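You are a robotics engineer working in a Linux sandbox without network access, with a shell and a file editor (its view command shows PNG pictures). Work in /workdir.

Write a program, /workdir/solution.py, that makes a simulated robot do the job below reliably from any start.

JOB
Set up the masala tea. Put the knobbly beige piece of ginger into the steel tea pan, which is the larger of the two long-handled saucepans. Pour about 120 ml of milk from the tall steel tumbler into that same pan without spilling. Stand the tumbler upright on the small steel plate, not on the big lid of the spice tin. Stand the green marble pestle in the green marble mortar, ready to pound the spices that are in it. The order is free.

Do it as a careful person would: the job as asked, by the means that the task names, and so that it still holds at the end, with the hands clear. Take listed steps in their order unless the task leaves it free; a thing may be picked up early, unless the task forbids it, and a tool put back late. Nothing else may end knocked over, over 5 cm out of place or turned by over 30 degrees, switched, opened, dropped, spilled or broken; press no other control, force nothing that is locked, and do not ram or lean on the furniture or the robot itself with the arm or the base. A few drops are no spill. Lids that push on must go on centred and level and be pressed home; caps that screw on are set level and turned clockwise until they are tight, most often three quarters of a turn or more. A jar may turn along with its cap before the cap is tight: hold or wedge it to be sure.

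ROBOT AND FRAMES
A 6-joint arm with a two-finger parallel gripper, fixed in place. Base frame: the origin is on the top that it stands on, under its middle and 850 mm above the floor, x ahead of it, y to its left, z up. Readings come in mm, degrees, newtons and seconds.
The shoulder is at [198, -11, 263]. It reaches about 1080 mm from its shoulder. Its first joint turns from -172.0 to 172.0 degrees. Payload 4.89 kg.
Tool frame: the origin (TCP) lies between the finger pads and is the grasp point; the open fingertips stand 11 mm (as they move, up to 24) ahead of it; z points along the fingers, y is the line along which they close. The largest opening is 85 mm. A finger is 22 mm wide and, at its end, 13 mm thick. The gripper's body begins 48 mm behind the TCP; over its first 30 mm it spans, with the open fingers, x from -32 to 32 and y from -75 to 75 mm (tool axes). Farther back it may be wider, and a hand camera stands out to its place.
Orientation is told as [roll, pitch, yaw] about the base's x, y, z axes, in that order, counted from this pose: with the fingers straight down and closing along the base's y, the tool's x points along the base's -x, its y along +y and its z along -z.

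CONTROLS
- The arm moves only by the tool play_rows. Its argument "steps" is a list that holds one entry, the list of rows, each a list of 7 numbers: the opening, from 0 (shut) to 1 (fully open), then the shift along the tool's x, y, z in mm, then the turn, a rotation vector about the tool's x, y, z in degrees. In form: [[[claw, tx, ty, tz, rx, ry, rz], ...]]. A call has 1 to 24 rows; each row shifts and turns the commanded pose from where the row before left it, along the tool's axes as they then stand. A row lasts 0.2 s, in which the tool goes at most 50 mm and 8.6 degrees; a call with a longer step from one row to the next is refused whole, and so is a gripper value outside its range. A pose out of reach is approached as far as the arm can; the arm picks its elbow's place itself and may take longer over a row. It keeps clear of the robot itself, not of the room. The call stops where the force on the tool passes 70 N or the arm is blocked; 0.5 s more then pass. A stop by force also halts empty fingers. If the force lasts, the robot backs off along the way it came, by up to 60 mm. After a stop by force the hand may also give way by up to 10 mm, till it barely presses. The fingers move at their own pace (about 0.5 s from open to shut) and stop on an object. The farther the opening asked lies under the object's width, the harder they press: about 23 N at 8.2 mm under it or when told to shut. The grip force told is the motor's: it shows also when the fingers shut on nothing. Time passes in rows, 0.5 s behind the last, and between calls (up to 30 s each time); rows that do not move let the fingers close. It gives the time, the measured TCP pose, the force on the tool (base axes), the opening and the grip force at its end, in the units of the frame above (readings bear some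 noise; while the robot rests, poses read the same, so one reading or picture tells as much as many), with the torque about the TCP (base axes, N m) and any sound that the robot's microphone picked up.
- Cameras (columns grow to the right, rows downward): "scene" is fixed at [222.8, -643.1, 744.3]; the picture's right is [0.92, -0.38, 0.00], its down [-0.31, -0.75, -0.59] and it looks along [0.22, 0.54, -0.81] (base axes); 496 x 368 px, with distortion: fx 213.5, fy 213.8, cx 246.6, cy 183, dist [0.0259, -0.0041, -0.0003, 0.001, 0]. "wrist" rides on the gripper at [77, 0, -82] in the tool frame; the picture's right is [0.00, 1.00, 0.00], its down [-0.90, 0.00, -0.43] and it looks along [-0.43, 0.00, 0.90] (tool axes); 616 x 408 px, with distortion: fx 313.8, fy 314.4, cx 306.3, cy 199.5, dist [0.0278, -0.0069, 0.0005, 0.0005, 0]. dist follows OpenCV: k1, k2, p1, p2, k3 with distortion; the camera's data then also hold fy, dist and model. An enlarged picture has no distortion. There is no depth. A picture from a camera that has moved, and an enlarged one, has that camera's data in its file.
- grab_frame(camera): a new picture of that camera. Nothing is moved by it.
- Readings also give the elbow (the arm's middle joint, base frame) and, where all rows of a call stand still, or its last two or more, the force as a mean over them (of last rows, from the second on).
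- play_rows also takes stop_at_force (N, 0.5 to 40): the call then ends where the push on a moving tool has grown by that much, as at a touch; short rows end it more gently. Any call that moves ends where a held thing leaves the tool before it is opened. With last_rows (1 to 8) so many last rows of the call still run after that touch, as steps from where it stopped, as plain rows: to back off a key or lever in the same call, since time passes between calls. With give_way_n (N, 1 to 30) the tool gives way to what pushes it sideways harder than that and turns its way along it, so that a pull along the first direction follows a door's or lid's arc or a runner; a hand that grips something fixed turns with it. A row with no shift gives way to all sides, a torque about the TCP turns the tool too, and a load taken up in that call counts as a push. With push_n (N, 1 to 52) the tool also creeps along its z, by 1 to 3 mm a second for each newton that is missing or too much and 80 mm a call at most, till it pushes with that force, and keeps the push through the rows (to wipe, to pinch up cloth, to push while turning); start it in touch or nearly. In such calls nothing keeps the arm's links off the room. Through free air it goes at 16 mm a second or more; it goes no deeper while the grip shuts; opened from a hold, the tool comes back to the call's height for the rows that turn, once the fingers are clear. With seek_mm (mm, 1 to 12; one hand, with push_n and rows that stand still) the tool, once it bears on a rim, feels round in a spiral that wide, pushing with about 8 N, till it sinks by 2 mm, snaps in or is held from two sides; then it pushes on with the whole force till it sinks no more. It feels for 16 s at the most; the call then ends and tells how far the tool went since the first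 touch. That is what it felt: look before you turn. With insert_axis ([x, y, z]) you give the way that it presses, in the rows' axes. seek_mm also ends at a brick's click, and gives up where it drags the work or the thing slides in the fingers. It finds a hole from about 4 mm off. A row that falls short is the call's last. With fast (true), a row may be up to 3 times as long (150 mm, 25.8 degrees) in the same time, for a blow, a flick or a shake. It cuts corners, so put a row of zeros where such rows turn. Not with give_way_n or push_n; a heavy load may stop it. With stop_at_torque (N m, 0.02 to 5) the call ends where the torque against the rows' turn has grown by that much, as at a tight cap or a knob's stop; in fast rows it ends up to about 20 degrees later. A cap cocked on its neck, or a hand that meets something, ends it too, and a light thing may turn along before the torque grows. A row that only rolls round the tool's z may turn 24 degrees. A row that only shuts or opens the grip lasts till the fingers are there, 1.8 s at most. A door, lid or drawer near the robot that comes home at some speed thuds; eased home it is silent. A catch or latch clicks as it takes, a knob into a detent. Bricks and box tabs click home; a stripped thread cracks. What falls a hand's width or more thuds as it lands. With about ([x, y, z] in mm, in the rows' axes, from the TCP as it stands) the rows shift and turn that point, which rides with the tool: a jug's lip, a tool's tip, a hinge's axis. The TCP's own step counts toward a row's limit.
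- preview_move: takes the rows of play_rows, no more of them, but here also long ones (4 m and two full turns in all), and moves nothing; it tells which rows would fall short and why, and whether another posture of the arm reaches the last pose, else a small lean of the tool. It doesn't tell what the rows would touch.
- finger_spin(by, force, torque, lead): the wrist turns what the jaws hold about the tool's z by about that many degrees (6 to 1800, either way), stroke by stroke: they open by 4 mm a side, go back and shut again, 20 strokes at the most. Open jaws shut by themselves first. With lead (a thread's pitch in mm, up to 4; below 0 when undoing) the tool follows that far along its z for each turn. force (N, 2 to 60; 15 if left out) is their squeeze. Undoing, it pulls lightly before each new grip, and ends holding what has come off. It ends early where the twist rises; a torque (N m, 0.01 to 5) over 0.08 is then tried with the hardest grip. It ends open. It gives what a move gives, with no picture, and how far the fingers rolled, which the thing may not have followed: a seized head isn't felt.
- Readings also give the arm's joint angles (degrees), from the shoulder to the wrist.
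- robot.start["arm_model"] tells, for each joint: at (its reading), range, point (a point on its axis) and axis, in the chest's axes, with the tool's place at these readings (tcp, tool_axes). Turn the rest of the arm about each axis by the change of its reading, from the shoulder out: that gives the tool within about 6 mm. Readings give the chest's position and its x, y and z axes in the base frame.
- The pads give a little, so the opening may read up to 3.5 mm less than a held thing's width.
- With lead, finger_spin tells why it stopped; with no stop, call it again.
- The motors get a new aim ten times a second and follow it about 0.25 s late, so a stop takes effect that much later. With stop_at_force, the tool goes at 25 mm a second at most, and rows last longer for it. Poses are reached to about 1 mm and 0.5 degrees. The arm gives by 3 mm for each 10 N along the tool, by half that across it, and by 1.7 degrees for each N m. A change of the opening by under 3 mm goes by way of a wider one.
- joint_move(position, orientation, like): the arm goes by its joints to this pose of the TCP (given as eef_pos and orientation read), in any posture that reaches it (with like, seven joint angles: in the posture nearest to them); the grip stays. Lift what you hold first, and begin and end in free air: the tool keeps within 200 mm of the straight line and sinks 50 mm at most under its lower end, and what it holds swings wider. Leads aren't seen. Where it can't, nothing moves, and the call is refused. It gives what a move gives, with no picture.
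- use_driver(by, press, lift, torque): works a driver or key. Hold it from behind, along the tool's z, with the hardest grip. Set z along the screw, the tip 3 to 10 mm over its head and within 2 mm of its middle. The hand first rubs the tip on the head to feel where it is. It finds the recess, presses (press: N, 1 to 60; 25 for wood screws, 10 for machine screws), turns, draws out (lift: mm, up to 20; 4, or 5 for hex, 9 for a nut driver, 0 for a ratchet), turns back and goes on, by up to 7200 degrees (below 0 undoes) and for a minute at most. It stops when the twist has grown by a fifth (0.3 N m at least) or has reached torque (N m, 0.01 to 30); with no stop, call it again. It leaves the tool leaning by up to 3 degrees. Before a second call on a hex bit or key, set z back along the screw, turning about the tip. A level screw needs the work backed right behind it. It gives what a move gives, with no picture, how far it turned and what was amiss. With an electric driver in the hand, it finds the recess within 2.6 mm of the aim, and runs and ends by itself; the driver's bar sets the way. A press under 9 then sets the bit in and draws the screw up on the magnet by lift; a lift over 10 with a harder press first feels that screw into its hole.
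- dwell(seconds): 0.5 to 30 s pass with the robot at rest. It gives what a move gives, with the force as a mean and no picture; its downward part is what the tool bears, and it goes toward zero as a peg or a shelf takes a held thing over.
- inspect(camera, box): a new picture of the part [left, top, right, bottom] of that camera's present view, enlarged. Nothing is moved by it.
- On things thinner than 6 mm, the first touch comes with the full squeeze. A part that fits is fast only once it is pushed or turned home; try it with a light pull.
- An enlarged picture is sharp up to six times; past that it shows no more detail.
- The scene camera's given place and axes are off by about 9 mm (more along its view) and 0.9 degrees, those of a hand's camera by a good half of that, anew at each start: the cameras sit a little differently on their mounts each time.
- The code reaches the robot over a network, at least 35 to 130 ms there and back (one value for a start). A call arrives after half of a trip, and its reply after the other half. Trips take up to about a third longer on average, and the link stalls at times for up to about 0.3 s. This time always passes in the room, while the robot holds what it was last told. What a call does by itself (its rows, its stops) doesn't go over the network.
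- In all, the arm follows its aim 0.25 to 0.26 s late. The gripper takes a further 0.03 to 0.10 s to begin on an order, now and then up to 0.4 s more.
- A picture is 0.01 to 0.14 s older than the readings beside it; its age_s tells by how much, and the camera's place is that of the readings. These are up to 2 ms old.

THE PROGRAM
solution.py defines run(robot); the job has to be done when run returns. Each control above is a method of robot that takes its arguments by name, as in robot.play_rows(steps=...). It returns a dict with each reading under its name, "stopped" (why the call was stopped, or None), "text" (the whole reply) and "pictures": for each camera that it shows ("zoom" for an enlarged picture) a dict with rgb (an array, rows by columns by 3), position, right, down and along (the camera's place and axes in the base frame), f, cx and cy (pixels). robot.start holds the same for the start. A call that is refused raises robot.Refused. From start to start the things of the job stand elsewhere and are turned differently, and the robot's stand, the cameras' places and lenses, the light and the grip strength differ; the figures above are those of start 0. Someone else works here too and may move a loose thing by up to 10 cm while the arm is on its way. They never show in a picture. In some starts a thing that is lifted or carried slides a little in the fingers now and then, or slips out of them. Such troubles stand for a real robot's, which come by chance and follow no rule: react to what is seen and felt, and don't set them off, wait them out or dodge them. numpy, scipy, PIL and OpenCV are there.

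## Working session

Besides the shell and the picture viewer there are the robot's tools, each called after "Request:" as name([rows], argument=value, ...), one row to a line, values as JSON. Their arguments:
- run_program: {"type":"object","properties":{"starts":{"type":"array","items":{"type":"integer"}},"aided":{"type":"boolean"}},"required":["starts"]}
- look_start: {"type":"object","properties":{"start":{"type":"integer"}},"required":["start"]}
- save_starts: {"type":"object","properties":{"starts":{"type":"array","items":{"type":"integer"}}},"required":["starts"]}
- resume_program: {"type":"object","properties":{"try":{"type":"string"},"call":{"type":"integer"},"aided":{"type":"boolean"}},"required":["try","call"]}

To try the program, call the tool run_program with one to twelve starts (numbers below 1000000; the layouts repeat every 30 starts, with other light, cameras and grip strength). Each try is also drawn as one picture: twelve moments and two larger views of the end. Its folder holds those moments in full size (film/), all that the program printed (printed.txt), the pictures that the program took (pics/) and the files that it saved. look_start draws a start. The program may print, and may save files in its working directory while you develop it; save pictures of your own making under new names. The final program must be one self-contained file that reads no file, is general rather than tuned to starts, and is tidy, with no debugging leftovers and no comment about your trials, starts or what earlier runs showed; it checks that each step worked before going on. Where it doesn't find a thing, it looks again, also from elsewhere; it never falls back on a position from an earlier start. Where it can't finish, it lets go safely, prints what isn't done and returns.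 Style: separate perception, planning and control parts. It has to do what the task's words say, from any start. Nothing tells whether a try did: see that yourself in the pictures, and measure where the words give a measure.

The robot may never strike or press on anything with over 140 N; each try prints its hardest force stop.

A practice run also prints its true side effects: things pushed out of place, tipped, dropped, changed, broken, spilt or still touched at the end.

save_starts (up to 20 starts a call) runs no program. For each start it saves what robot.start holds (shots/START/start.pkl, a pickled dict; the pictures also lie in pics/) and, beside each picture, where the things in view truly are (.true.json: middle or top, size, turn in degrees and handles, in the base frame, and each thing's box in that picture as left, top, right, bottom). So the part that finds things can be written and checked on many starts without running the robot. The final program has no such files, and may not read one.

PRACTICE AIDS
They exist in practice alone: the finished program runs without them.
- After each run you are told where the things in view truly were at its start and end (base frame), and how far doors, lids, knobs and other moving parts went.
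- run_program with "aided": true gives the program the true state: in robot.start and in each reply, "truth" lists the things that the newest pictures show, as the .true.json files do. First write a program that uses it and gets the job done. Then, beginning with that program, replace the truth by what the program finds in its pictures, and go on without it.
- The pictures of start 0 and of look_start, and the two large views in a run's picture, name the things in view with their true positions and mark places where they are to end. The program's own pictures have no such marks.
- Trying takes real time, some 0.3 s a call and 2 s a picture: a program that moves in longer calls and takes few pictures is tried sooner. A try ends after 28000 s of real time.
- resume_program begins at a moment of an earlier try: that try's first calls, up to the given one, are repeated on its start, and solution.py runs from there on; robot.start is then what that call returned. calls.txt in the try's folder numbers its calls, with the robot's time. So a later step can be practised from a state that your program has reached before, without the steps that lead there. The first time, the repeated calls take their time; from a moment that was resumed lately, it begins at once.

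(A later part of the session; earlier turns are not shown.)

```bash
cd /workdir; cat src/p0_head.py; cat src/p2_plan.py
```

```text
"""Set up the masala tea: ginger and milk into the pan, tumbler on the plate, pestle in the mortar.

Units are mm, degrees and newtons, in the robot's base frame (the worktop is z = 0).
A hand pose is [x, y, z, yaw, pitch], always with the fingers closing along a level line:
yaw is the compass direction of the hand camera's side, and pitch swings the fingers from
straight down toward that side (so the camera is on top when the pitch is positive).

Parts: geometry, perception, planning, control, and the job's steps.
"""
from collections import namedtuple
from contextlib import suppress
from itertools import product

import cv2
import numpy as np
from scipy import ndimage, optimize, signal
from scipy.spatial.transform import Rotation

# ======================================================================================
# Geometry: the shapes of the things, and frames
# ======================================================================================

Rim = namedtuple("Rim", "radius height")
RIMS = {                                    # in the order in which they are searched for
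    "mortar": Rim(38.2, 54.0),              # its inner edge
    "pan": Rim(75.5, 209.0),                # the large saucepan, standing on its burner
    "tin": Rim(105.0, 57.5),
    "tumbler": Rim(39.7, 104.5),
    "plate": Rim(58.6, 12.5),
    "cup": Rim(31.5, 30.5),
}
WORKTOP_DEPTH = 745.0
PAN_FLOOR = 127.0
PLATE_FLOOR = 4.0
MORTAR_RADIUS, MORTAR_TOP_RADIUS, MORTAR_FLOOR = 52.0, 45.0, 17.0
STOVE_HALF, STOVE_TOP = (299.0, 165.0), 85.0
STOVE_MIDDLE = (144.0, -11.0)               # from the pan's burner: along the worktop, and inward
STOVE_KNOBS = ((-17.0, -175.0), (253.0, -183.0))
TUMBLER_FOOT, TUMBLER_WEIGHT = 30.0, 0.84
TUMBLER_INSIDE = (29.2, 37.8, 103.0)        # radius at the bottom, radius at the lip, depth
GINGER_HEIGHT = 14.0
PESTLE_HALF, PESTLE_RADIUS = 50.5, 15.4
PESTLE_PROFILE = np.array([                 # (distance from the middle toward the knob, radius)
    (-50.5, 11.0), (-48.5, 14.7), (-44.0, 15.2), (-38.0, 15.55), (-11.0, 15.45), (3.0, 14.7), (34.0, 12.8),
    (38.0, 13.2), (41.0, 15.0), (44.3, 15.0), (47.6, 11.3), (49.8, 5.0)])
PESTLE_LEANING = (20, 33, 43, 54), (68.5, 66, 61, 54)   # tilts against the mortar's rim, and its middle's heights

MILK_ML = 120.0
MILK_N_PER_ML = 1.03e-3 * 9.81

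UP = np.array([0.0, 0.0, 1.0])
FINGERS_DOWN = np.diag([-1.0, 1.0, -1.0])
CAMERA_IN_HAND = np.array([77.0, 0.0, -82.0])
CAMERA_TILT = 25.5
MAX_OPENING = 85.0


def sind(deg):
    return np.sin(np.radians(deg))


def cosd(deg):
    return np.cos(np.radians(deg))


def wrap(deg):
    return (deg + 180.0) % 360.0 - 180.0


def unit(v):
    return v / np.linalg.norm(v, axis=-1, keepdims=True)


def heading(deg):
    """The level unit vector(s) with this compass direction."""
    return np.stack([cosd(deg), sind(deg), np.zeros_like(deg, dtype=float)], -1)


def bearing(v):
    """The compass direction of a vector."""
    return np.degrees(np.arctan2(v[..., 1], v[..., 0]))


def at_height(point, z):
    return np.array([point[0], point[1], z], float)


def apart(a, b):
    """The level distance between two points."""
    return float(np.hypot(a[0] - b[0], a[1] - b[1]))


def angle_between(a, b):
    return float(np.degrees(np.arccos(np.clip(a @ b, -1, 1))))


def turn(rotvec):
    return Rotation.from_rotvec(rotvec, degrees=True).as_matrix()


def make_pose(point, yaw, pitch):
    return np.array([*point, yaw, pitch], float)


def pose_axes(pose):
    """The tool's x, y and z axes, as columns, of one pose or of many."""
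    side, pitch = heading(pose[..., 3]), pose[..., 4, None]
    x = side * cosd(pitch) + UP * sind(pitch)
    z = side * sind(pitch) - UP * cosd(pitch)
    return np.stack([x, np.cross(z, x), z], -1)


def shifted(pose, shift):
    return pose + [*shift, 0.0, 0.0]


def backed_off(pose, distance):
    """The pose drawn back along its fingers."""
    return shifted(pose, -distance * pose_axes(pose)[:, 2])


def pose_with(point_in_hand, target, yaw, pitch):
    """The pose that brings a point which rides with the hand to the target."""
    pose = make_pose(target, yaw, pitch)
    return shifted(pose, -pose_axes(pose) @ point_in_hand)


def circle(centre, axis, radius, count):
    """Points round a circle, and their outward directions."""
    a = unit(np.cross(axis, [1.0, 0.0, 0.0] if abs(axis[0]) < 0.8 else UP))
    angles = np.linspace(0, 360, count, endpoint=False)[:, None]
    outward = a * cosd(angles) + np.cross(axis, a) * sind(angles)
    return centre + radius * outward, outward


def tumbler_shell(hold):
    """Points on the held tumbler's outside, in the tool frame."""
    radius, height = RIMS["tumbler"]
    return np.vstack([circle(hold.foot + t * height * hold.axis, hold.axis,
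                             TUMBLER_FOOT + t * (radius - TUMBLER_FOOT), 16)[0] for t in np.linspace(0, 1, 5)])


def fingertip(opening):
    """How far the fingertips stand ahead of the tool's origin at this opening."""
    return np.sqrt(57.15 ** 2 - (opening / 2 - 5.2) ** 2) - 32.3


# ======================================================================================
# Planning: the arm's kinematics, clearances, routes and grasps
# ======================================================================================

SHOULDER = np.array([60.0, 0.0, 263.0])     # on the first joint's axis
UPPER_ARM, FOREARM, WRIST_SIDE, WRIST_LINK, WRIST_TO_TOOL = 425.0, 392.2, 133.5, 100.0, 242.0
WINDOW_SILL = 125.0                         # how far things on the wall stand out from it
CLUTTER_DEPTH, CLUTTER_TOP = 235.0, 170.0   # the strip along the wall where other things stand
ROOM_TO_GRASP = 3.5                         # with a smaller gap, a thing is shoved into the open first
RAKE_OPENING, RAKE_RUN_UP = 7.0, 16.0
TUMBLER_GRASP = 48.0                        # how far under its rim the tumbler is held
CARRY_TILT = 28.0                           # a tilt of the tumbler that lets the camera see past it
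STAND_BACK = 195.0                          # how far short of the pan the tumbler waits
POUR_LAG = (0.8, 0.014)                     # a brisk pour's tilt beyond the brim-full one, and more for each ml
JOINT_LIMITS = np.array([(-170, 120), (-80, 105), (17, 152), (-55, 255), (12, 168), (-170, 170)])
RIGHTMOST_TURN = -100.0                     # of the first joint, in the poses that the arm works in


def solve_arm(poses):
    """Joint angles of the elbow-up posture (NaN out of reach), and the skeleton's points."""
    axes = pose_axes(poses)
    x, z = axes[..., 0], axes[..., 2]
    wrist = poses[:, :3] - WRIST_TO_TOOL * z - SHOULDER
    with np.errstate(invalid="ignore"):
        pan = bearing(wrist) - np.degrees(np.arcsin(WRIST_SIDE / np.hypot(*wrist[:, :2].T)))
        ahead, side = heading(pan), heading(pan + 90)
        link = unit(np.cross(z, side))
        knuckle = wrist - WRIST_LINK * link
        reach, rise = (knuckle * ahead).sum(1), knuckle[:, 2]
        bend = np.arccos((reach ** 2 + rise ** 2 - UPPER_ARM ** 2 - FOREARM ** 2)
                         / (2 * UPPER_ARM * FOREARM))
    lean = np.arctan2(reach, rise) - np.arctan2(FOREARM * np.sin(bend),
                                                UPPER_ARM + FOREARM * np.cos(bend))
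    nod = np.degrees(lean + bend - np.arctan2((link * ahead).sum(1), link[:, 2])) + 90
    swing = np.degrees(np.arccos((z * side).sum(1)))
    roll = np.degrees(np.arctan2((np.cross(x, link) * z).sum(1), -(link * x).sum(1)))
    joints = np.stack([pan, np.degrees(lean), np.degrees(bend), (nod + 80) % 360 - 80, swing, roll], 1)
    elbow = UPPER_ARM * (ahead * np.sin(lean)[:, None] + UP * np.cos(lean)[:, None])
    return joints, dict(side=side, link=link, wrist=wrist + SHOULDER,
                        knuckle=knuckle + SHOULDER, elbow=elbow + SHOULDER)


def hand_shape(opening, hold=None):
    """Balls (x, y, z, radius) in the tool frame that outline the gripper, its camera and its load."""
    y, tip = opening / 2, fingertip(opening)
    knuckle = 62 + 7 * opening / MAX_OPENING
    balls = []
    for s in (-1, 1):
        balls += [(x, s * (y + t), tip - d, 0) for x in (-11, 0, 11) for t in (0, 13)
                  for d in (0, 12, 25, 37)]
        for x in (-14, 0, 14):
            balls += [(x, s * (y + 22), tip - 42, 1), (x, s * (y + 32), tip - 50, 1),
                      (x, s * max(knuckle, y + 32), tip - 72, 2), (x, s * knuckle, tip - 98, 2)]
        balls += [(s * 32, t, -48, 2) for t in (-30, 0, 30)]
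        balls += [(s * 19, t * (y + 8), tip - 44, 1) for t in (-1, 1)]
    balls += [(0, 0, z, 48) for z in (-97, -130, -165, -200, -240, -260)]
    balls += [(50, 0, -98, 16), (82, 0, -92, 30)]
    if hold is not None and hold.name == "tumbler":
        balls += [(*point, 0) for point in tumbler_shell(hold)]
    elif hold is not None:
        steps = np.linspace(14, 87, 6) if hold.name == "pestle" else [0]
        balls += [(*(hold.foot + s * hold.axis), 14) for s in steps]
    return np.array(balls, float)


def between(a, b, count):
    t = np.linspace(0, 1, count)[None, :, None]
    return a[:, None] * (1 - t) + b[:, None] * t


def segment_distance(points, a, b):
    along = (b - a)[:, None]
    offset = points - a[:, None]
    t = np.clip((offset * along).sum(-1) / (along * along).sum(-1), 0, 1)
    return np.linalg.norm(offset - t[..., None] * along, axis=-1)


def prism_distance(level, vertical):
    """The signed distance to a prism, from those to its outline and to its top."""
    return (np.hypot(np.maximum(level, 0), np.maximum(vertical, 0))
            + np.minimum(np.maximum(level, vertical), 0))


def post(centre, radius, top):
    return lambda p: prism_distance(np.hypot(p[..., 0] - centre[0], p[..., 1] - centre[1]) - radius,
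                                    p[..., 2] - top)


def block(centre, yaw, half_length, half_depth, top, corner=14.0):
    def distance(p):
        offset = p - at_height(centre, 0)
        level = prism_distance(np.abs(offset @ heading(yaw)) - half_length + corner,
                               np.abs(offset @ heading(yaw + 90)) - half_depth + corner) - corner
        return prism_distance(level, p[..., 2] - top)
    return distance


def rod(a, b, radius):
    def distance(p):
        t = np.clip((p - a) @ (b - a) / ((b - a) @ (b - a)), 0, 1)
        return np.linalg.norm(p - a - t[..., None] * (b - a), axis=-1) - radius
    return distance


def vessel(rim, inner, outer, floor):
    """A round vessel that narrows toward the worktop."""
    def distance(p):
        r = np.hypot(p[..., 0] - rim[0], p[..., 1] - rim[1])
        outside = r - outer + 0.45 * np.clip(24 - p[..., 2], 0, 24)
        wall = prism_distance(np.maximum(outside, inner - r), p[..., 2] - rim[2])
        return np.minimum(wall, prism_distance(outside, p[..., 2] - floor))
    return distance


class Room:
    """What the arm has to keep clear of, as signed distance functions by name."""

    def __init__(self, kitchen, without=()):
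        solids = {"stand": block((20, 0), 0, 145, 235, 108)}
        counter = kitchen.counter
        if counter is not None:
            solids["wall"] = lambda p: counter.wall - WINDOW_SILL - p @ counter.inward
            solids["clutter"] = lambda p: prism_distance(counter.wall - CLUTTER_DEPTH - p @ counter.inward,
                                                         p[..., 2] - CLUTTER_TOP)
        if kitchen.burner is not None:
            solids["stove"] = block(kitchen.stove_point(*STOVE_MIDDLE), bearing(counter.along) - 2,
                                    *STOVE_HALF, STOVE_TOP + 1)
            solids["burner"] = post(kitchen.burner, 97, PAN_FLOOR - 3)
            for number, knob in enumerate(STOVE_KNOBS):
                solids[f"knob {number}"] = post(kitchen.stove_point(*knob), 26, STOVE_TOP - 3)
        for name, (centre, axis) in kitchen.things.items():
            if name == "pan":
                solids[name] = vessel(centre, 71, 77, PAN_FLOOR)
                solids["handle"] = rod(at_height(centre + 90 * kitchen.handle, 198),
                                       at_height(centre + 219 * kitchen.handle, 218), 15)
            elif name == "mortar":
                solids[name] = vessel(centre, 36, MORTAR_RADIUS, MORTAR_FLOOR)
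            elif name == "pestle":
                solids[name] = rod(centre - 39 * axis, centre + 39 * axis, PESTLE_RADIUS + 1)
            elif name == "ginger":
                solids[name] = post(centre, 15, centre[2] + GINGER_HEIGHT / 2)
            else:
                solids[name] = post(centre, RIMS[name].radius + 2, centre[2] + 1)
        self.solids = {name: solid for name, solid in solids.items() if name not in without}

    def distance(self, points):
        return np.min([solid(points) for solid in self.solids.values()], axis=0)

    def clearance(self, poses, shape):
        """Each pose's least gap to the room; far below zero where the arm cannot take the pose."""
        joints, arm = solve_arm(poses)
        hand = poses[:, None, :3] + np.einsum("nij,mj->nmi", pose_axes(poses), shape[:, :3])
        side = arm["side"]
        forearm = arm["elbow"] + 7 * side, arm["knuckle"] - 127 * side
        upper_arm = SHOULDER + 138 * side, arm["elbow"] + 138 * side
        links = np.concatenate([between(arm["wrist"], arm["knuckle"] - 15 * arm["link"], 4),
                                between(arm["knuckle"], arm["knuckle"] - 145 * side, 4),
                                between(*forearm, 8)], 1)
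        points = np.concatenate([hand, links], 1)
        radii = np.concatenate([shape[:, 3], np.full(links.shape[1], 62.0)])
        gap = (self.distance(points) - radii).min(1)
        base = np.broadcast_to(SHOULDER, side.shape)
        for a, b, radius in ((*forearm, 52), (*upper_arm, 68), (base, upper_arm[0], 75),
                             (base - 200 * UP, base, 85)):
            to_arm = (segment_distance(hand, a, b) - shape[:, 3]).min(1) - radius
            gap = np.minimum(gap, 20 + 2 * to_arm)          # the arm's own shape needs less margin
        with np.errstate(invalid="ignore"):
            possible = ((joints > JOINT_LIMITS[:, 0]) & (joints < JOINT_LIMITS[:, 1])).all(1)
            possible &= (points[..., 2] - radii).min(1) > -2.5
        return np.where(possible, gap, -1e3)


def straight(a, b):
    """Closely spaced poses along the straight line from a to b."""
    change = b - a
    change[3] = wrap(change[3])
    count = int(max(np.linalg.norm(change[:3]) / 6, np.abs(change[3:]).max() / 3)) + 2
    return a + np.linspace(0, 1, count)[:, None] * change


def sweep(a, b):
    """Poses from a to b round the first joint, with the hand turning the way its wrist allows."""
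    def arm_plane(radius, azimuth):
        return azimuth - np.degrees(np.arcsin(np.minimum(WRIST_SIDE / radius, 1)))

    def polar(pose):
        radius, azimuth = apart(pose, SHOULDER), bearing(pose[:3] - SHOULDER)
        return np.array([radius, azimuth, pose[2],
                         wrap(pose[3] - 180 - arm_plane(radius, azimuth)), pose[4]])

    p, q = polar(a), polar(b)
    count = int(max(np.linalg.norm(b[:3] - a[:3]) / 12, np.abs(q - p)[3:].max() / 3)) + 2
    share = np.linspace(0, 1, count)
    radius, azimuth, z, yaw, pitch = (p + share[:, None] * (q - p)).T
    place = SHOULDER + radius[:, None] * heading(azimuth)
    poses = np.column_stack([place[:, :2], z, yaw + 180 + arm_plane(radius, azimuth), pitch])
    if (np.abs(solve_arm(poses)[0][:, 4] - 90) > 68).any():     # dip the fingers under the wrist's axis
        poses[:, 4] -= np.maximum(pitch - 66, 0) * np.minimum(5 * np.minimum(share, 1 - share), 1)
    return poses


def plain_routes(a, b):
    """Ways from a to b, the lowest first: across; up, across and down; or round through open space."""
    heights = [z for z in (130, 170, 210, 250, 290, 330, 380) if z > min(a[2], b[2])]
    for z in [0] + heights:
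        rise, sink = (make_pose(at_height(p, max(p[2], z)), *p[3:]) for p in (a, b))
        yield np.vstack([straight(a, rise)[:-1], sweep(rise, sink), straight(sink, b)[1:]])
    across = sweep(a, b)
    for middle in across[[len(across) // 2, -1, 0]]:
        radius = np.clip(apart(middle, SHOULDER), 480, 620)
        for z in (250, 330, 400):
            via = make_pose(at_height(SHOULDER + radius * heading(bearing(middle[:3] - SHOULDER)), z), *middle[3:])
            yield np.vstack([sweep(a, via), sweep(via, b)[1:]])


def sidestep_routes(a, b):
    """Ways that begin or end with a level step, to get out from under something or in under it."""
    for direction in heading(np.arange(0.0, 360.0, 60.0)):
        out, into = shifted(a, 90 * direction), shifted(b, 90 * direction)
        for route in plain_routes(out, b):
            yield np.vstack([straight(a, out)[:-1], route])
        for route in plain_routes(a, into):
            yield np.vstack([route, straight(into, b)[1:]])


def plan_route(room, a, b, shape, routes=plain_routes, margin=30.0):
    """The first way from a to b that keeps the margin, else the clearest if it will do, else None."""
    wanted = min(room.clearance(np.array([a, b]), shape).min() - 1, margin)
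    best, best_gap = None, max(min(wanted, wanted / 2), -50)
    for route in routes(a, b):
        if not (np.abs(np.diff(solve_arm(route)[0], axis=0)) < 40).all():
            continue
        gap = room.clearance(route, shape).min()
        if gap >= max(wanted, -50):
            return route
        if gap > best_gap:
            best, best_gap = route, gap
    return best


def ways_to(room, start, paths, shape):
    """Each of the paths whose beginning can be reached, with the route there."""
    for routes, count in ((plain_routes, 20), (sidestep_routes, 4)):
        for path in paths[:count]:
            route = plan_route(room, start, path[0], shape, routes)
            if route is not None:
                yield path, route


def rank(room, options, shape, least_gap=1.0):
    """The clear paths among the (penalty, path of poses) options, the best first.

    Besides its penalty, an option pays for tight gaps, a stretched elbow and a strained wrist.
    """
    if not options:
        return []
    paths = np.array([path for _, path in options])
    poses = paths.reshape(-1, 5)
    gaps = np.concatenate([room.clearance(part, shape) for part in np.array_split(poses, len(poses) // 400 + 1)])
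    gaps = gaps.reshape(len(paths), -1).min(1)
    joints = np.nan_to_num(solve_arm(poses)[0]).reshape(len(paths), -1, 6)
    strain = np.maximum(35 - joints[..., 2], 0) + 0.6 * np.maximum(np.abs(joints[..., 4] - 90) - 45, 0)
    costs = np.array([penalty for penalty, _ in options]) + strain.max(1) + 300 / (np.maximum(gaps, 0) + 3)
    clear = (gaps > least_gap) & (np.ptp(joints[..., 5], axis=1) < 150) & (joints[..., 0].min(1) > RIGHTMOST_TURN)
    clear &= ((joints > JOINT_LIMITS[:, 0] + 3) & (joints < JOINT_LIMITS[:, 1] - 3)).all((1, 2))
    return [paths[index] for index in np.argsort(costs) if clear[index]]


def view_pose(target, distance, yaw, slant, lift=0.0):
    """The pose whose camera sees the target along a ray slanted from straight down toward yaw.

    The target shows lift degrees above the picture's middle.
    """
    eye = target - distance * (heading(yaw) * sind(slant) - UP * cosd(slant))
    return pose_with(CAMERA_IN_HAND, eye, yaw, slant - lift + CAMERA_TILT)


def view_options(room, target, distance, yaw, slant=0.0, hold=None, firm=False, earlier=()):
    """Poses that give a free view of the target, near the wished one and unlike earlier ones."""
    lift = 0.0 if hold is None else 25.0
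    slants = slant + np.array([0, 15, -15, 30, -30, 45])
    if hold is not None and hold.name == "tumbler":
        slants = [upright_pitch(hold) - CARRY_TILT + lift - CAMERA_TILT]
    options = []
    for swing in np.arange(-180.0, 180.0, 20.0):
        for candidate in slants:
            pose = view_pose(target, distance, yaw + swing, candidate, lift)
            eye = pose[:3] + pose_axes(pose) @ CAMERA_IN_HAND
            gap = room.distance(target + np.linspace(0.2, 1, 12)[:, None] * (eye - target)).min()
            options.append((0.6 * abs(candidate - slant) + (0.3 if firm else 0.04) * abs(swing)
                            + 2.0 * max(20 - gap, 0)
                            + sum(40 * (angle_between(unit(eye - target), unit(other - target)) < 20)
                                  for other in earlier), [pose]))
    return options


def approach(pose, distance):
    """The straight way in along the fingers."""
    return [backed_off(pose, d) for d in np.linspace(distance, 0, 5)]


def descent(pose, height):
    return [shifted(pose, h * UP) for h in np.linspace(height, 0, 5)]


def along_worktop(way_in, way):
    """The way in, a level stretch by way, and the same way out."""
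    return [*way_in, *(shifted(way_in[-1], share * way) for share in np.linspace(0.2, 1, 5)), shifted(way_in[0], way)]


def low_grasp(point, floor, yaw, pitch, width):
    """The pose with its pads round a low point and the fingertips' corners about at the floor."""
    z = floor + fingertip(width) * cosd(pitch) + 11 * abs(sind(pitch))
    x = -8 * sind(pitch)
    return pose_with(np.array([x, 0, (z + x * sind(pitch) - point[2]) / cosd(pitch)]), point, yaw, pitch)


def ginger_grasps(ginger, firm=False):
    """Firm from straight above and across the piece. Unless firm, also by its ends or with the pads' corners."""
    floor = ginger.centre[2] - GINGER_HEIGHT / 2
    options = []
    for swing, pitch in product(np.arange(0.0, 360.0, 15.0), (0, 8, -8, 16, -16, 24, -24)):
        weak = abs(pitch) > 8 or abs(sind(swing)) > 0.3
        if not (weak and firm):
            pose = low_grasp(ginger.centre, floor + 0.3, bearing(ginger.axis) + swing, pitch, 20)
            options.append((100 * weak + 1.2 * abs(pitch) + 12 * abs(sind(2 * swing)) + 20 * abs(sind(swing)),
                            approach(pose, 70)))
    return options


def ginger_rakes(ginger, way):
    """Down beyond the piece, along the worktop so as to push it by way, and up again."""
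    floor = ginger.centre[2] - GINGER_HEIGHT / 2
    options = []
    for flip, pitch in ((180, 22), (180, 30), (180, 38), (0, -22), (0, -30), (0, -38)):
        behind = low_grasp(ginger.centre - 36 * unit(way), floor + 2.0, bearing(way) + flip, pitch, RAKE_OPENING)
        options.append((0.3 * abs(pitch), along_worktop(descent(behind, 70), way + RAKE_RUN_UP * unit(way))))
    return options


def ginger_releases(pan, hold):
    """Down into the pan, as deep as the knuckles allow."""
    return [(0.8 * drop + 0.1 * abs(ahead),
             descent(pose_with(hold.foot, at_height(pan + ahead * heading(yaw), PAN_FLOOR + 8 + drop), yaw, pitch),
                     150 - drop))
            for yaw in np.arange(0.0, 360.0, 15.0) for pitch in (15, 25, 35)
            for ahead in (0, 15, 30) for drop in (8, 16, 24, 36)]


def tumbler_grasps(rim):
    """From the side, above the milk's weight, yet with room for the tumbler to slide in the fingers."""
    point = rim.centre - TUMBLER_GRASP * UP
    return [(2 * (80 - pitch), approach(make_pose(point - 5 * heading(yaw), yaw, pitch), distance))
            for yaw in np.arange(0.0, 360.0, 6.0) for pitch, distance in ((80, 100), (75, 90), (70, 80))]


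def pestle_grasps(pestle, firm=True):
    """On the shaft and leaning over the knob, so that the hand can then hold the pestle on end.

    Unless firm, also steeper and by the knob alone, about which it would swing if lifted.
    """
    rise = np.degrees(np.arcsin(np.clip(pestle.axis[2], -1, 1)))
    places, leans = (14, 22, 28, 34), (28, 35, 42, 50, 58)
    if not firm:
        places, leans = (*places, 38, 42), (*leans, 21, 14, 7, 0)
    options = []
    for yaw in np.arange(0.0, 360.0, 15.0) if rise > 80 else [bearing(-pestle.axis)]:
        for along, lean in product(places, leans):
            point = pestle.centre + along * pestle.axis
            pose = (low_grasp(point, 2.0, yaw, lean - rise, 30) if point[2] < 20
                    else pose_with(np.array([0, 0, 12.0]), point, yaw, lean - rise))
            penalty = (1.2 * abs(along - 22) + 0.7 * abs(lean - 42)) * (1.0 if firm else 0.2)
            options += [(penalty, approach(pose, 75)), (penalty + 3, descent(pose, 75))]
    return options


def plan_shove(room, counter, name, thing, shape, rake):
    """Clear paths that rake a thing, or drag it in any grasp, past all else to where a firm grasp has room."""
    if name == "ginger":
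        grasps, direction = ginger_grasps, bearing(SHOULDER - thing.centre)
        body, distances = thing.centre[None], (100, 70, 140, 45, 180)
    else:
        grasps, direction = pestle_grasps, bearing(thing.axis)
        body, distances = at_height(thing.centre, 30) + np.outer([-42, -21, 0, 21, 42], thing.axis), (65, 45, 100, 140)
    least = min(room.distance(body).min() - 1.5, 18)
    ways = [distance * heading(direction + swing) for distance in distances for swing in (0, 15, -15, 30, -30, 45, -45)]
    ways = [way for way in ways if counter.holds(body + way, 28).all() and room.distance(body + way).min() > 21
            and room.distance(np.linspace(body, body + way, 12)).min() > least]
    holds = [] if rake else [option for option in grasps(thing, False) if rank(room, [option], shape)]
    for gap, way in product((6.0, 1.0), ways):
        shoves = ginger_rakes(thing, way) if rake else [(penalty, along_worktop(path, way)) for penalty, path in holds]
        paths = rank(room, shoves, shape, gap)
        if paths and all(rank(room, grasps(Piece(thing.centre + share * way, thing.axis), True), shape, 6.0)
                         for share in (0.85, 1.15)):
            return paths
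    return []


def upright_pitch(hold):
    """The hand's pitch at which the held thing is upright."""
    return np.degrees(np.arctan2(hold.axis[0], -hold.axis[2]))


def standing(hold, foot, yaw):
    """The pose in which the held thing stands upright with its foot at that point."""
    return pose_with(hold.foot, foot, yaw, upright_pitch(hold))


def stand_options(hold, foot, height):
    """Straight down onto the foot's place, then out along the fingers."""
    poses = [standing(hold, foot + 6 * UP, yaw) for yaw in np.arange(0.0, 360.0, 6.0)]
    return [(0.0, descent(pose, height - 6) + approach(pose, 100)[-2::-1]) for pose in poses]


def bed_options(hold, mortar, pods):
    """As onto the mortar's floor, but beginning above the far side of its top.

    Best with the fingers' closing line across the direction of the pods, so that strokes along it pass them by.
    """
    options = []
    for _, path in stand_options(hold, at_height(mortar, MORTAR_FLOOR), 55):
        yaw = path[0][3]
        over_top = standing(hold, mortar - MORTAR_TOP_RADIUS * heading(yaw) + 20 * UP, yaw)
        options.append((25 * abs(sind(yaw - pods)), [over_top, *path]))
    return options


def milk_held(tilt):
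    """The millilitres that the tumbler can hold at this tilt."""
    bottom, lip, depth = TUMBLER_INSIDE
    z = (np.arange(200) + 0.5) / 200 * depth
    radius = bottom + (lip - bottom) * z / depth
    shore = np.clip((lip - (depth - z) * cosd(tilt) / sind(tilt)) / radius, -1, 1)
    return (radius ** 2 * (np.arccos(shore) - shore * np.sqrt(1 - shore ** 2))).mean() * depth / 1000


def tilt_holding(millilitres):
    tilts = np.arange(100.0, 4.0, -1.0)
    return float(np.interp(millilitres, [milk_held(tilt) for tilt in tilts], tilts))


def pouring_tilt(held, wanted):
    """The tilt at which a brisk pour lets out the wanted part of the millilitres held."""
    return tilt_holding(held - wanted) + POUR_LAG[0] + POUR_LAG[1] * wanted


def tumbler_slide(hold):
    """How far the tumbler has slid up in the fingers."""
    return hold.foot @ hold.axis + RIMS["tumbler"].height - TUMBLER_GRASP


def lip_of(hold):
    """The point in the hand where the milk leaves the tumbler."""
    radius, height = RIMS["tumbler"]
    return hold.foot + height * hold.axis + (radius - 1) * np.cross(hold.axis, [0, 1, 0])


def pour_pose(hold, spot, yaw, tilt):
    """The pose at this tilt with the lip over the spot, and the tumbler's foot above the pan's rim."""
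    rise = 14 + (RIMS["tumbler"].height + 10) * cosd(min(tilt + 5, 90)) + 1.7 * max(40 - tilt, 0)
    return pose_with(lip_of(hold), spot + rise * UP, yaw, upright_pitch(hold) - tilt)


def pour_options(hold, pan, tilt):
    """Pours from any side, beginning far enough back to see the pan.

    Best with the lip past the pan's middle, so that drips fall inside.
    """
    options = []
    for yaw in np.arange(0.0, 360.0, 6.0):
        back = pour_pose(hold, pan - STAND_BACK * heading(yaw), yaw, CARRY_TILT)
        for ahead in (18, 9, 0, -10, -20):
            pour = [pour_pose(hold, pan + ahead * heading(yaw), yaw, t) for t in np.linspace(CARRY_TILT, tilt, 4)]
            options.append((0.6 * (18 - ahead), [*np.linspace(back, pour[0], 4)[:-1], *pour]))
    return options


def pour_spot(path, pan):
    """The point, level with the pan's rim, over which one of those pours keeps the lip."""
    return pan + at_height(path[3] - path[0], 0) - STAND_BACK * heading(path[0, 3])
```

```bash
cd /workdir; cat src/p3_control.py; cat src/p4_job.py
```

```text
# ======================================================================================
# Control: rows for the arm, the grip, weighing and pictures
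# ======================================================================================

MOST_ROWS = 24


class Arm:
    """Plays paths of hand poses, and keeps the latest readings."""

    def __init__(self, robot):
        self.robot = robot
        self.reading = robot.start
        self.opening = MAX_OPENING
        self.aim = self.frame

    @property
    def frame(self):
        """The tool's measured place and axes."""
        axes = Rotation.from_euler("xyz", self.reading["orientation"], degrees=True).as_matrix()
        return np.array(self.reading["eef_pos"], float), axes @ FINGERS_DOWN

    @property
    def pose(self):
        place, axes = self.frame
        yaw = bearing(axes[:, 1]) + 90
        return make_pose(place, yaw, np.degrees(np.arctan2(axes[:, 2] @ heading(yaw), -axes[2, 2])))

    @property
    def width(self):
        return self.reading["width"]

    def rows(self, poses):
        """The commanded frames from the present one through these poses, and the rows between them."""
        aims = [self.aim] + [(pose[:3], pose_axes(pose)) for pose in poses]
        rows = [[self.opening / MAX_OPENING, *axes.T @ (new_place - place),
                 *Rotation.from_matrix(axes.T @ new_axes).as_rotvec(degrees=True)]
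                for (place, axes), (new_place, new_axes) in zip(aims, aims[1:])]
        return aims, np.array(rows).tolist()

    def reaches(self, path):
        """Whether the robot's own preview finds nothing in the way of this path."""
        poses = path[np.linspace(0, len(path) - 1, min(len(path), MOST_ROWS)).round().astype(int)]
        return "would fall short" not in self.robot.preview_move(steps=[self.rows(poses)[1]])

    def play(self, poses, **options):
        """Plays one row for each pose; False if the arm stopped short of the last."""
        for first in range(0, len(poses), MOST_ROWS):
            aims, rows = self.rows(poses[first:first + MOST_ROWS])
            self.reading = self.robot.play_rows(steps=[rows], **options)
            self.aim, stopped = aims[-1], self.reading["stopped"]
            if stopped or self.miss(self.aim).max() > 2:
                self.rest()
                distance, angle = self.miss(self.aim)
                self.take_aim(min(aims, key=lambda aim: self.miss(aim) @ [1, 3])[1])
                if stopped or distance > 20 or angle > 5:
                    return False
        return True

    def miss(self, aim):
        """How far the tool is from a frame: the distance and the angle."""
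        place, axes = self.frame
        return np.array([np.linalg.norm(place - aim[0]), np.degrees(Rotation.from_matrix(axes.T @ aim[1]).magnitude())])

    def take_aim(self, axes):
        """Goes on from where the tool is; with these commanded axes, unless it is turned off them."""
        self.aim = self.frame[0], axes
        if self.miss(self.aim)[1] > 1.0:
            self.aim = self.frame

    def follow(self, path, step=36.0, angle=6.0, **options):
        """Follows a path of close poses, easing in and out, by at most step and angle a row."""
        path = np.array(path)
        path[:, 3] = np.unwrap(path[:, 3], period=360)
        change = np.diff(path, axis=0)
        joints = np.nan_to_num(np.abs(np.diff(solve_arm(path)[0], axis=0))).max(1)
        cost = np.max([np.linalg.norm(change[:, :3], axis=1) / step,
                       np.linalg.norm(change[:, 3:], axis=1) / angle, joints / 10], 0)
        cost = np.concatenate([[0], np.cumsum(cost + 1e-9)])
        count = int(np.ceil(cost[-1] + 1.4))
        calls = -(-count // MOST_ROWS)
        pace = np.ones((calls, -(-count // calls) + (calls > 1)))[:, :MOST_ROWS]
        pace[:, [0, -1]] = 0.4
        marks = np.cumsum(pace) / pace.sum() * cost[-1]
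        poses = np.column_stack([np.interp(marks, cost, column) for column in path.T])
        return all(self.play(part, **options) for part in np.split(poses, calls))

    def line(self, pose, step=16.0, angle=4.0, **options):
        return self.follow(straight(self.pose, pose), step, angle, **options)

    def level(self):
        """Turns the hand, in small steps, till its fingers close along a level line."""
        axes = pose_axes(self.pose)
        change = Rotation.from_matrix(self.aim[1].T @ axes).as_rotvec(degrees=True)
        if np.linalg.norm(change) > 2:
            row = [self.opening / MAX_OPENING, 0.0, 0.0, 0.0, *(change / MOST_ROWS).tolist()]
            self.reading = self.robot.play_rows(steps=[[row] * MOST_ROWS], stop_at_force=10.0)
            self.rest()
            self.take_aim(axes)

    def settle(self, pose):
        """Comes to rest and takes out what is left of the error to a pose just moved to."""
        self.rest()
        if np.linalg.norm(self.frame[0] - pose[:3]) > 0.7:
            self.take_aim(self.aim[1])
            self.play([pose, pose])

    def rest(self, seconds=0.5):
        self.reading = self.robot.dwell(seconds=seconds)

    def grip(self, opening, gently=False):
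        """Sets the opening, at once or in small steps."""
        count = max(int(abs(opening - self.width) / 3.3), 1) if gently else 1
        steps = np.clip(np.linspace(self.width, opening, count + 1)[1:] / MAX_OPENING, 0, 1)
        self.opening = opening
        self.reading = self.robot.play_rows(steps=[[[step] + [0.0] * 6 for step in steps.tolist()]])

    def weigh(self):
        """The downward load on the tool, as a mean over a minute."""
        loads = []
        for _ in range(2):
            self.rest(30.0)
            loads.append(-self.reading["mean force"][2])
        return np.mean(loads)

    def picture(self):
        self.reading = {**self.reading, **self.robot.grab_frame(camera="wrist")}
        return self.reading["pictures"]["wrist"]


# ======================================================================================
# The job
# ======================================================================================

Grip = namedtuple("Grip", "grasps opening least most release")  # widths: to enter, when held, to let go
GRIPS = {
    "ginger": Grip(ginger_grasps, 46.0, 10.0, 31.0, 36.0),
    "tumbler": Grip(tumbler_grasps, MAX_OPENING, 60.0, 80.0, MAX_OPENING),
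    "pestle": Grip(pestle_grasps, 39.0, 22.0, 35.0, 44.0),
}
MILK_ENOUGH = MILK_ML - 7.0
MOST_SLIDE = (-20.0, 14.0)              # of the tumbler down and up in the fingers, before it is taken anew
POURING_SLIDE, POURING_SWING = 12.0, 5.0    # the same before a pour
RUBBING_FORCE, RUBBING_LIMIT = 1.5, 3.5     # light enough not to bruise the spices
RUBBING_LINES = ((6, 0.0), (3, 0.1), (7, 0.2), (0, 0.3), (5, 0.5), (2, 1.0), (4, 20.0))     # offset, height allowed
ON_THE_FLOOR = MORTAR_FLOOR + 0.6
SURVEY_VIEWS = (                            # where on the worktop; the camera's distance, yaw and slant
    (510, 350, 560, 180, 0), (490, 120, 525, 180, 0), (560, 90, 560, 90, 0),
    (900, 300, 560, 180, -18), (890, 270, 580, 35, 22))
SURVEY_SHIFTS = (0.0, 20.0, -20.0, 40.0, 10.0, -10.0, 30.0)     # one for each attempt at a step


class Trouble(Exception):
    """A step cannot go on as planned."""


class NoWay(Trouble):
    """The arm has no clear way to where it is to go."""


class Cook:
    """Does the steps of the job, and checks each of them."""

    def __init__(self, robot):
        self.arm, self.kitchen, self.milk = Arm(robot), Kitchen(), MilkGauge()
        self.troubles = Trouble, robot.Refused, ValueError
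        self.hold = self.taken_from = None
        self.bumps = []

    # ---------------------------------------------------------------- moving

    def room(self, *without):
        return Room(self.kitchen, without)

    def go(self, paths):
        """Travels to the beginning of the first of these paths that can be reached, and gives it."""
        shape = hand_shape(max(self.arm.width, self.arm.opening), self.hold)
        for path, route in ways_to(self.room(), self.arm.pose, paths, shape):
            if self.arm.reaches(np.vstack([route, path])):
                arrived = self.arm.follow(route, step=40.0 if self.hold is None else 26.0)
                self.check_grip()
                if not arrived:
                    raise Trouble("the arm was stopped on its way")
                return path
        raise NoWay("there is no clear way")

    def move(self, pose, step=16.0, **options):
        arrived = self.arm.line(pose, step, **options)
        self.check_grip()
        if not arrived:
            raise Trouble("the hand was stopped")

    def touch_down(self, lowest, step=0.7):
        """Lowers the held thing till it touches, and gives the height of its foot; None if it never does."""
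        pose = self.arm.pose
        drops = np.arange(0.0, self.foot()[2] - lowest, step) + step
        touched = not self.arm.play([shifted(pose, -drop * UP) for drop in drops], stop_at_force=2.0)
        self.check_grip()
        return self.foot()[2] if touched else None

    def foot(self):
        place, axes = self.arm.frame
        return place + axes @ self.hold.foot

    # ---------------------------------------------------------------- looking

    def view(self):
        self.arm.rest()
        self.check_grip()
        return self.kitchen.view(self.arm.picture(), self.arm.frame[1])

    def snap(self):
        """A picture at rest. A held tumbler has to show in it, not far from where it was gripped."""
        view = self.view()
        if self.hold is not None and self.hold.name == "tumbler":
            if not (self.track_tumbler(view) and MOST_SLIDE[0] < tumbler_slide(self.hold) < MOST_SLIDE[1]):
                raise Trouble("the tumbler has slid in the fingers")
            place, axes = self.arm.frame
            view.covered = view.hull(place + tumbler_shell(self.hold) @ axes.T)
        return view

    def look(self, target, distance, yaw=None, slant=0.0, subject=None, earlier=()):
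        """A picture of the target, from the wished side or else from the nearest one that will do."""
        options = view_options(self.room(subject), target, distance, self.arm.pose[3] if yaw is None else yaw,
                               slant, self.hold, yaw is not None, [view.eye for view in earlier])
        self.go(rank(self.room(), options, hand_shape(self.arm.width, self.hold)))
        return self.snap()

    def find_worktop(self):
        """Looks down in one direction after another, till the worktop's front edge is seen."""
        views = []
        for direction in (-30.0, -50.0, -15.0, -70.0):
            target = at_height(SHOULDER, 0) + 480 * heading(direction)
            views += [self.look(target, 600, direction + side) for side in (180, 90)]
            self.kitchen.read_counter(views)
            if self.kitchen.counter is not None:
                return
        raise Trouble("the worktop is not seen")

    def survey(self, aside):
        """Looks over the worktop from several sides, and finds all things anew."""
        kitchen = self.kitchen
        self.open_hand()
        if kitchen.counter is None:
            self.find_worktop()
        counter, views = kitchen.counter, []
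        for along, inward, distance, yaw, slant in SURVEY_VIEWS:
            with suppress(NoWay):
                views.append(self.look(counter.point(along + aside, counter.front + inward), distance,
                                       bearing(counter.along) + yaw + aside, slant))
        if len(views) < 3:
            raise Trouble("the worktop cannot be looked over")
        kitchen.read_survey(views)

    def locate(self, name):
        """Sees the thing from near by, following it up if it is not where it was."""
        kitchen, views = self.kitchen, []
        if name not in kitchen.things:
            raise Trouble(f"the {name} is not seen")
        near = 240.0 if self.hold is None else 290.0
        for distance in (near, near + 130, near, near + 130, near):
            views.append(self.look(kitchen.place(name), distance, subject=name, earlier=views))
            if distance == near and kitchen.confirm(views[-1], name):
                return views[-1]
            kitchen.search(views[-2:], name)
        raise Trouble(f"the {name} is not seen")

    def arrive(self, name, plan, loads=None):
        """Goes to the beginning of a planned path, and gives the path once the thing is seen at its end.

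        Paths on which the hand has touched something come last. If loads is a list, a weighing is added to it.
        """
        def bumped(path):
            return sum(np.abs(path - bump).max(1).min() < 4 for bump in self.bumps)

        for _ in range(4):
            planned = self.kitchen.place(name)
            path = self.go(sorted(plan(), key=bumped))
            if loads is not None:
                loads.append(self.arm.weigh())
            view = self.snap()
            if self.kitchen.confirm(view, name):
                return shifted(path, self.kitchen.place(name) - planned)
            self.kitchen.search([view], name)
            self.locate(name)
        raise Trouble(f"the {name} is not where it was")

    # ---------------------------------------------------------------- holding

    def check_grip(self):
        if self.hold is not None and not GRIPS[self.hold.name].least < self.arm.width < GRIPS[self.hold.name].most:
            name, self.hold = self.hold.name, None
            raise Trouble(f"the {name} is not in the hand")

    def track_tumbler(self, view):
        """Takes from the picture how the tumbler sits in the fingers now; False if it does not show that."""
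        hold, support = find_held_tumbler(view, self.arm.frame)
        if support > 0.6:
            self.hold = hold
        return support > 0.6

    def track_pestle(self, view):
        """Takes from the picture how the pestle sits in the fingers, if it has clearly shifted; True if so."""
        hold, support = find_held_pestle(view, self.arm.frame, self.hold)
        doubt = 4.5 + 36 * max(0.9 - support, 0)
        has_shifted = support > 0.75 and (angle_between(hold.axis, self.hold.axis) > doubt
                                          or np.linalg.norm(hold.foot - self.hold.foot) > doubt + 1)
        if has_shifted:
            self.hold = hold
        return has_shifted

    def open_hand(self, opening=MAX_OPENING):
        if abs(self.arm.opening - opening) > 0.5:
            self.arm.grip(opening)

    def reach_in(self, first, last):
        """Goes the last stretch toward a thing, and back again if the hand touches anything."""
        self.move(first)
        if not self.arm.line(last, 5.0, stop_at_force=5.0):
            self.bumps.append(last)
            self.arm.line(first)
            raise Trouble("the hand touched something on its way in")
        self.arm.settle(last)

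    def shove_free(self, name):
        """If no firm grasp has room, first brings the thing along the worktop to where one has."""
        kitchen, grip = self.kitchen, GRIPS[name]
        shape = hand_shape(grip.opening)

        def plan(rake):
            return plan_shove(self.room(name), kitchen.counter, name, kitchen.things[name], shape, rake)

        if kitchen.place(name)[2] > 20 or rank(self.room(name), grip.grasps(kitchen.things[name], True), shape,
                                               ROOM_TO_GRASP):
            return
        rake = name == "ginger" and bool(plan(True))
        if not plan(rake):
            return
        first, down, end = self.arrive(name, lambda: plan(rake))[[0, 4, -2]]
        if rake:
            self.open_hand(RAKE_OPENING)
        self.reach_in(first, down)
        if not rake:
            self.arm.grip(grip.least, gently=True)
        self.arm.line(shifted(end, UP), 5.0, stop_at_force=12.0)
        if not rake:
            self.arm.grip(grip.opening, gently=True)
        way = at_height(self.arm.pose - down, 0)
        self.move(shifted(first, way), 8.0)
        self.open_hand(grip.opening)
        centre, axis = kitchen.things[name]
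        kitchen.things[name] = Piece(centre + way - rake * RAKE_RUN_UP * unit(way), axis)
        self.locate(name)

    def take(self, name, loads=None):
        """Grasps the thing and lifts it clear."""
        kitchen, grip = self.kitchen, GRIPS[name]
        if self.hold is not None:
            raise Trouble("the hand is not free")
        self.locate(name)
        self.open_hand(grip.opening)
        if name != "tumbler":
            self.shove_free(name)
        shape = hand_shape(grip.opening)
        path = self.arrive(name, lambda: rank(self.room(name), grip.grasps(kitchen.things[name]), shape), loads)
        self.reach_in(path[0], path[-1])
        centre, axis = kitchen.things.pop(name)
        place, axes = self.arm.frame
        foot = centre - {"tumbler": RIMS["tumbler"].height, "pestle": PESTLE_HALF, "ginger": 0.0}[name] * axis
        self.arm.grip(grip.least, gently=True)
        self.arm.grip(0.0)
        self.hold, self.taken_from = Hold(name, axes.T @ (foot - place), axes.T @ axis), (foot, path)
        self.check_grip()
        self.move(shifted(path[-1], 40 * UP) if name == "tumbler" else path[0], 8.0)

    def let_go(self, way_out):
        """Opens gradually and backs out."""
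        name, self.hold = self.hold.name, None
        self.arm.grip(GRIPS[name].release, gently=True)
        self.move(way_out, 10.0)

    def stand_tumbler(self, foot):
        """Stands the held tumbler with its foot at that point, unless it touches at another height."""
        path = self.go(rank(self.room(), stand_options(self.hold, foot, 45), hand_shape(MAX_OPENING)))
        above, below = (5, 8) if self.track_tumbler(self.view()) else (20, 40)
        self.move(standing(self.hold, foot + (above + 11) * UP, path[0, 3]), 8.0, stop_at_force=3.0)
        height = self.touch_down(foot[2] - below, 1.1)
        if height is None or height > foot[2] + above:
            self.move(path[0])
            return False
        self.let_go(backed_off(self.arm.pose, 100))
        self.kitchen.things["tumbler"] = Piece(foot + RIMS["tumbler"].height * UP, UP)
        return True

    def put_back(self):
        """Puts a held thing down where it was taken from."""
        if self.hold is None:
            return
        foot, path = self.taken_from
        if self.hold.name == "tumbler":
            if not self.stand_tumbler(foot):
                raise Trouble("the tumbler's place is not free")
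        else:
            self.go([path])
            self.arm.line(path[-1], 4.0, stop_at_force=3.0)
            self.let_go(path[0])

    def recover(self):
        """After a trouble: sets down what is still held, and lifts the hand out of the way."""
        for step in (self.take_stock, self.put_back, self.set_down_here, self.withdraw):
            with suppress(*self.troubles):
                step()

    def take_stock(self):
        self.arm.rest()
        self.arm.level()
        self.check_grip()

    def withdraw(self):
        pose = self.arm.pose
        ways = [(0.0, [backed_off(pose, 70)])]
        ways += [(2 * abs(nod), [shifted(pose, 70 * UP) + [0, 0, 0, 0, nod]]) for nod in (0, 15, -15, 30, -30)]
        for path in rank(self.room(), ways, hand_shape(self.arm.width))[:1]:
            self.arm.line(path[0], stop_at_force=10.0)

    def set_down_here(self):
        """The last resort: lowers a held thing onto what is under it, and opens."""
        if self.hold is not None and self.kitchen.counter.holds(self.foot(), 30):
            self.arm.line(shifted(self.arm.pose, -(self.foot()[2] + 3) * UP), 3.0, stop_at_force=3.0)
            name, self.hold = self.hold.name, None
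            self.arm.grip(GRIPS[name].release, gently=True)

    # ---------------------------------------------------------------- the ginger

    def ginger_in_pan(self):
        views = []
        self.locate("pan")
        for _ in range(2):
            views.append(self.look(at_height(self.kitchen.place("pan"), PAN_FLOOR), 300, subject="pan", earlier=views))
            if self.kitchen.ginger_is_in_pan(views[-1]):
                return True
        return False

    def add_ginger(self):
        kitchen = self.kitchen
        if "ginger" not in kitchen.things and self.ginger_in_pan():
            return
        self.locate("pan")
        self.take("ginger")
        path = self.arrive("pan", lambda: rank(self.room(), ginger_releases(kitchen.place("pan"), self.hold),
                                               hand_shape(GRIPS["ginger"].release, self.hold)))
        self.move(path[0])
        self.arm.line(path[-1], 5.0, stop_at_force=4.0)
        self.check_grip()
        self.let_go(path[0])
        self.open_hand()
        if not self.ginger_in_pan():
            raise Trouble("the ginger is not seen in the pan")

    # ---------------------------------------------------------------- the milk and the tumbler

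    def check_pouring_grip(self):
        swing = upright_pitch(self.hold) - self.taken_from[1][-1, 4]
        if abs(swing) > POURING_SWING or abs(tumbler_slide(self.hold)) > POURING_SLIDE:
            raise Trouble("the tumbler has shifted in the fingers")

    def tilt(self, spot, yaw, first, last):
        poses = [pour_pose(self.hold, spot, yaw, tilt) for tilt in np.linspace(first, last, 12)]
        self.move(poses[0])
        if not self.arm.follow(poses, 16.0, 4.0):
            raise Trouble("the hand was stopped")

    def pour_once(self, extra_tilt):
        """Pours about what is still missing, in one brisk tilt, and weighs what is left."""
        kitchen, arm, milk = self.kitchen, self.arm, self.milk
        most_tilt = pouring_tilt(milk.left, MILK_ML - milk.poured) + extra_tilt + 3
        path = self.arrive("pan", lambda: rank(self.room(), pour_options(self.hold, kitchen.place("pan"), most_tilt),
                                               hand_shape(arm.width, self.hold)), milk.held)
        if milk.poured >= MILK_ENOUGH:
            return
        self.check_pouring_grip()
        brim, full_tilt = tilt_holding(milk.left), pouring_tilt(milk.left, MILK_ML - milk.poured) + extra_tilt
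        spot, yaw = pour_spot(path, kitchen.place("pan")), path[0, 3]
        self.tilt(spot, yaw, CARRY_TILT, brim - 12)
        self.snap()
        self.move(pour_pose(self.hold, spot, yaw, brim - 8))
        tilts = np.concatenate([np.linspace(brim - 8, full_tilt, 15)[1:], np.full(5, full_tilt),
                                full_tilt - 7.0 * np.arange(1, 6)])
        milk.begin_pour()
        if not arm.play([pour_pose(self.hold, spot, yaw, tilt) for tilt in tilts]):
            raise Trouble("the hand was stopped while pouring")
        self.tilt(spot, yaw, tilts[-1], CARRY_TILT)
        arm.rest(2.0)
        self.move(path[0])
        milk.held.append(arm.weigh())
        if abs(milk.poured - MILK_ENOUGH) < 4:
            milk.held.append(arm.weigh())

    def pour_milk(self):
        milk, extra_tilt = self.milk, 0.0
        self.take("tumbler", milk.empty)
        self.snap()
        self.check_pouring_grip()
        milk.held.append(self.arm.weigh())
        for _ in range(5):
            before = milk.poured
            if before >= MILK_ENOUGH:
                return
            self.pour_once(extra_tilt)
            extra_tilt += 1.0 * (milk.poured - before < 4)
        if milk.poured < MILK_ENOUGH:
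            raise Trouble("too little milk came out")

    def tumbler_on_plate(self):
        kitchen = self.kitchen
        self.locate("tumbler")
        if "plate" not in kitchen.things or apart(kitchen.place("tumbler"), kitchen.place("plate")) > 40:
            return False
        view = self.look(kitchen.place("tumbler"), 380, subject="tumbler")
        return kitchen.confirm(view, "plate") and apart(kitchen.place("tumbler"), kitchen.place("plate")) < 14

    def park_tumbler(self):
        if self.hold is None:
            if self.tumbler_on_plate():
                return
            self.locate("plate")
            self.take("tumbler")
        for _ in range(3):
            self.locate("plate")
            if self.stand_tumbler(at_height(self.kitchen.place("plate"), PLATE_FLOOR)):
                break
        else:
            raise Trouble("the tumbler does not come down on the plate")
        if not self.tumbler_on_plate():
            raise Trouble("the tumbler is not seen on the plate")

    # ---------------------------------------------------------------- the pestle

    def pestle_stands(self):
        """Whether the pestle is upright in the mortar, as seen from two sides."""
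        kitchen = self.kitchen
        views = [self.locate("mortar")]
        views.append(self.look(kitchen.place("mortar"), 260, self.arm.pose[3] + 80, 30.0, "mortar", views))
        pestle, misfit = find_pestle_in_mortar(views, kitchen.place("mortar"))
        if misfit < 0.16:
            kitchen.things["pestle"] = pestle
        return misfit < 0.16 and angle_between(pestle.axis, UP) < 15

    def rub(self, target, yaw):
        """Slides the pestle's head lightly over what is under it to the target; gives its height there."""
        arm, foot = self.arm, self.foot()
        points = np.linspace(foot, at_height(target, foot[2]), int(apart(foot, target) / 1.1) + 2)[1:]
        arm.take_aim(arm.aim[1])
        arm.play([standing(self.hold, point, yaw) for point in points], push_n=RUBBING_FORCE,
                 stop_at_force=RUBBING_LIMIT, insert_axis=(arm.frame[1].T @ -UP).tolist())
        arm.rest()
        arm.take_aim(arm.aim[1])
        self.check_grip()
        return self.foot()[2]

    def clear_floor(self, middle, yaw):
        """Sets the pestle down on the spices and edges them aside; gives its height, None if it misses.

        The strokes follow the fingers' closing line, in which the pestle cannot swing.
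        """
        side = 11 * heading(yaw + 90)
        self.arm.line(standing(self.hold, middle + side + 12 * UP, yaw), 3.0, stop_at_force=3.0)
        if self.foot()[2] > MORTAR_FLOOR + 20 or self.touch_down(MORTAR_FLOOR - 5) is None:
            return None
        for end in (-side, side, -side):
            if self.rub(middle + end, yaw) < ON_THE_FLOOR:
                break
        return self.rub(middle, yaw)

    def bed_pestle(self, pods, offset):
        """Brings the held pestle down in the mortar, away from the pods; gives its height, None if it misses.

        A touch on the mortar's top first tells how far the pestle stands out of the hand.
        """
        mortar = self.kitchen.place("mortar")
        for _ in range(4):
            paths = rank(self.room(), bed_options(self.hold, mortar, pods), hand_shape(GRIPS["pestle"].release))
            yaw = self.go(paths)[0, 3]
            if not self.track_pestle(self.view()):
                break
        else:
            return None
        top = self.touch_down(mortar[2] - 18)
        if top is None:
            return None
        self.hold = self.hold._replace(foot=self.hold.foot - (top - mortar[2]) * self.hold.axis)
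        self.move(shifted(self.arm.pose, 12 * UP))
        self.move(standing(self.hold, mortar + 12 * UP, yaw))
        return self.clear_floor(at_height(mortar, MORTAR_FLOOR) - offset * heading(pods), yaw)

    def stand_pestle(self):
        kitchen = self.kitchen
        if "mortar" not in kitchen.things:
            raise Trouble("the mortar is not seen")
        if "pestle" not in kitchen.things or apart(kitchen.place("pestle"), kitchen.place("mortar")) < MORTAR_RADIUS:
            if self.pestle_stands():
                return
        pods = find_pods(self.locate("mortar"), kitchen.place("mortar"))
        self.take("pestle")
        for offset, slack in RUBBING_LINES:
            self.track_pestle(self.locate("mortar"))
            height = self.bed_pestle(pods, offset)
            if height is not None and height < ON_THE_FLOOR + slack:
                break
            self.move(shifted(self.arm.pose, (RIMS["mortar"].height + 30 - self.foot()[2]) * UP), 8.0)
        else:
            raise Trouble("the pestle does not come down in the mortar")
        self.let_go(backed_off(self.arm.pose, 100))
        kitchen.things["pestle"] = Piece(at_height(kitchen.place("mortar"), MORTAR_FLOOR + PESTLE_HALF), UP)
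        self.open_hand()
        if not self.pestle_stands():
            raise Trouble("the pestle is not seen upright in the mortar")

    # ---------------------------------------------------------------- all steps

    def attempt(self, step):
        """Does the step, beginning afresh after each trouble. Gives the last trouble if it fails."""
        for aside in SURVEY_SHIFTS:
            try:
                if self.hold is None:
                    self.survey(aside)
                step()
                return None
            except self.troubles as error:
                trouble = str(error)
                self.recover()
        return trouble


def run(robot):
    cook = Cook(robot)
    steps = {
        "putting the ginger into the pan": cook.add_ginger,
        "pouring the milk": cook.pour_milk,
        "standing the tumbler on the plate": cook.park_tumbler,
        "standing the pestle in the mortar": cook.stand_pestle,
    }
    for name, step in steps.items():
        trouble = cook.attempt(step)
        if trouble:
            print(f"Not done: {name}, as {trouble}.")
```

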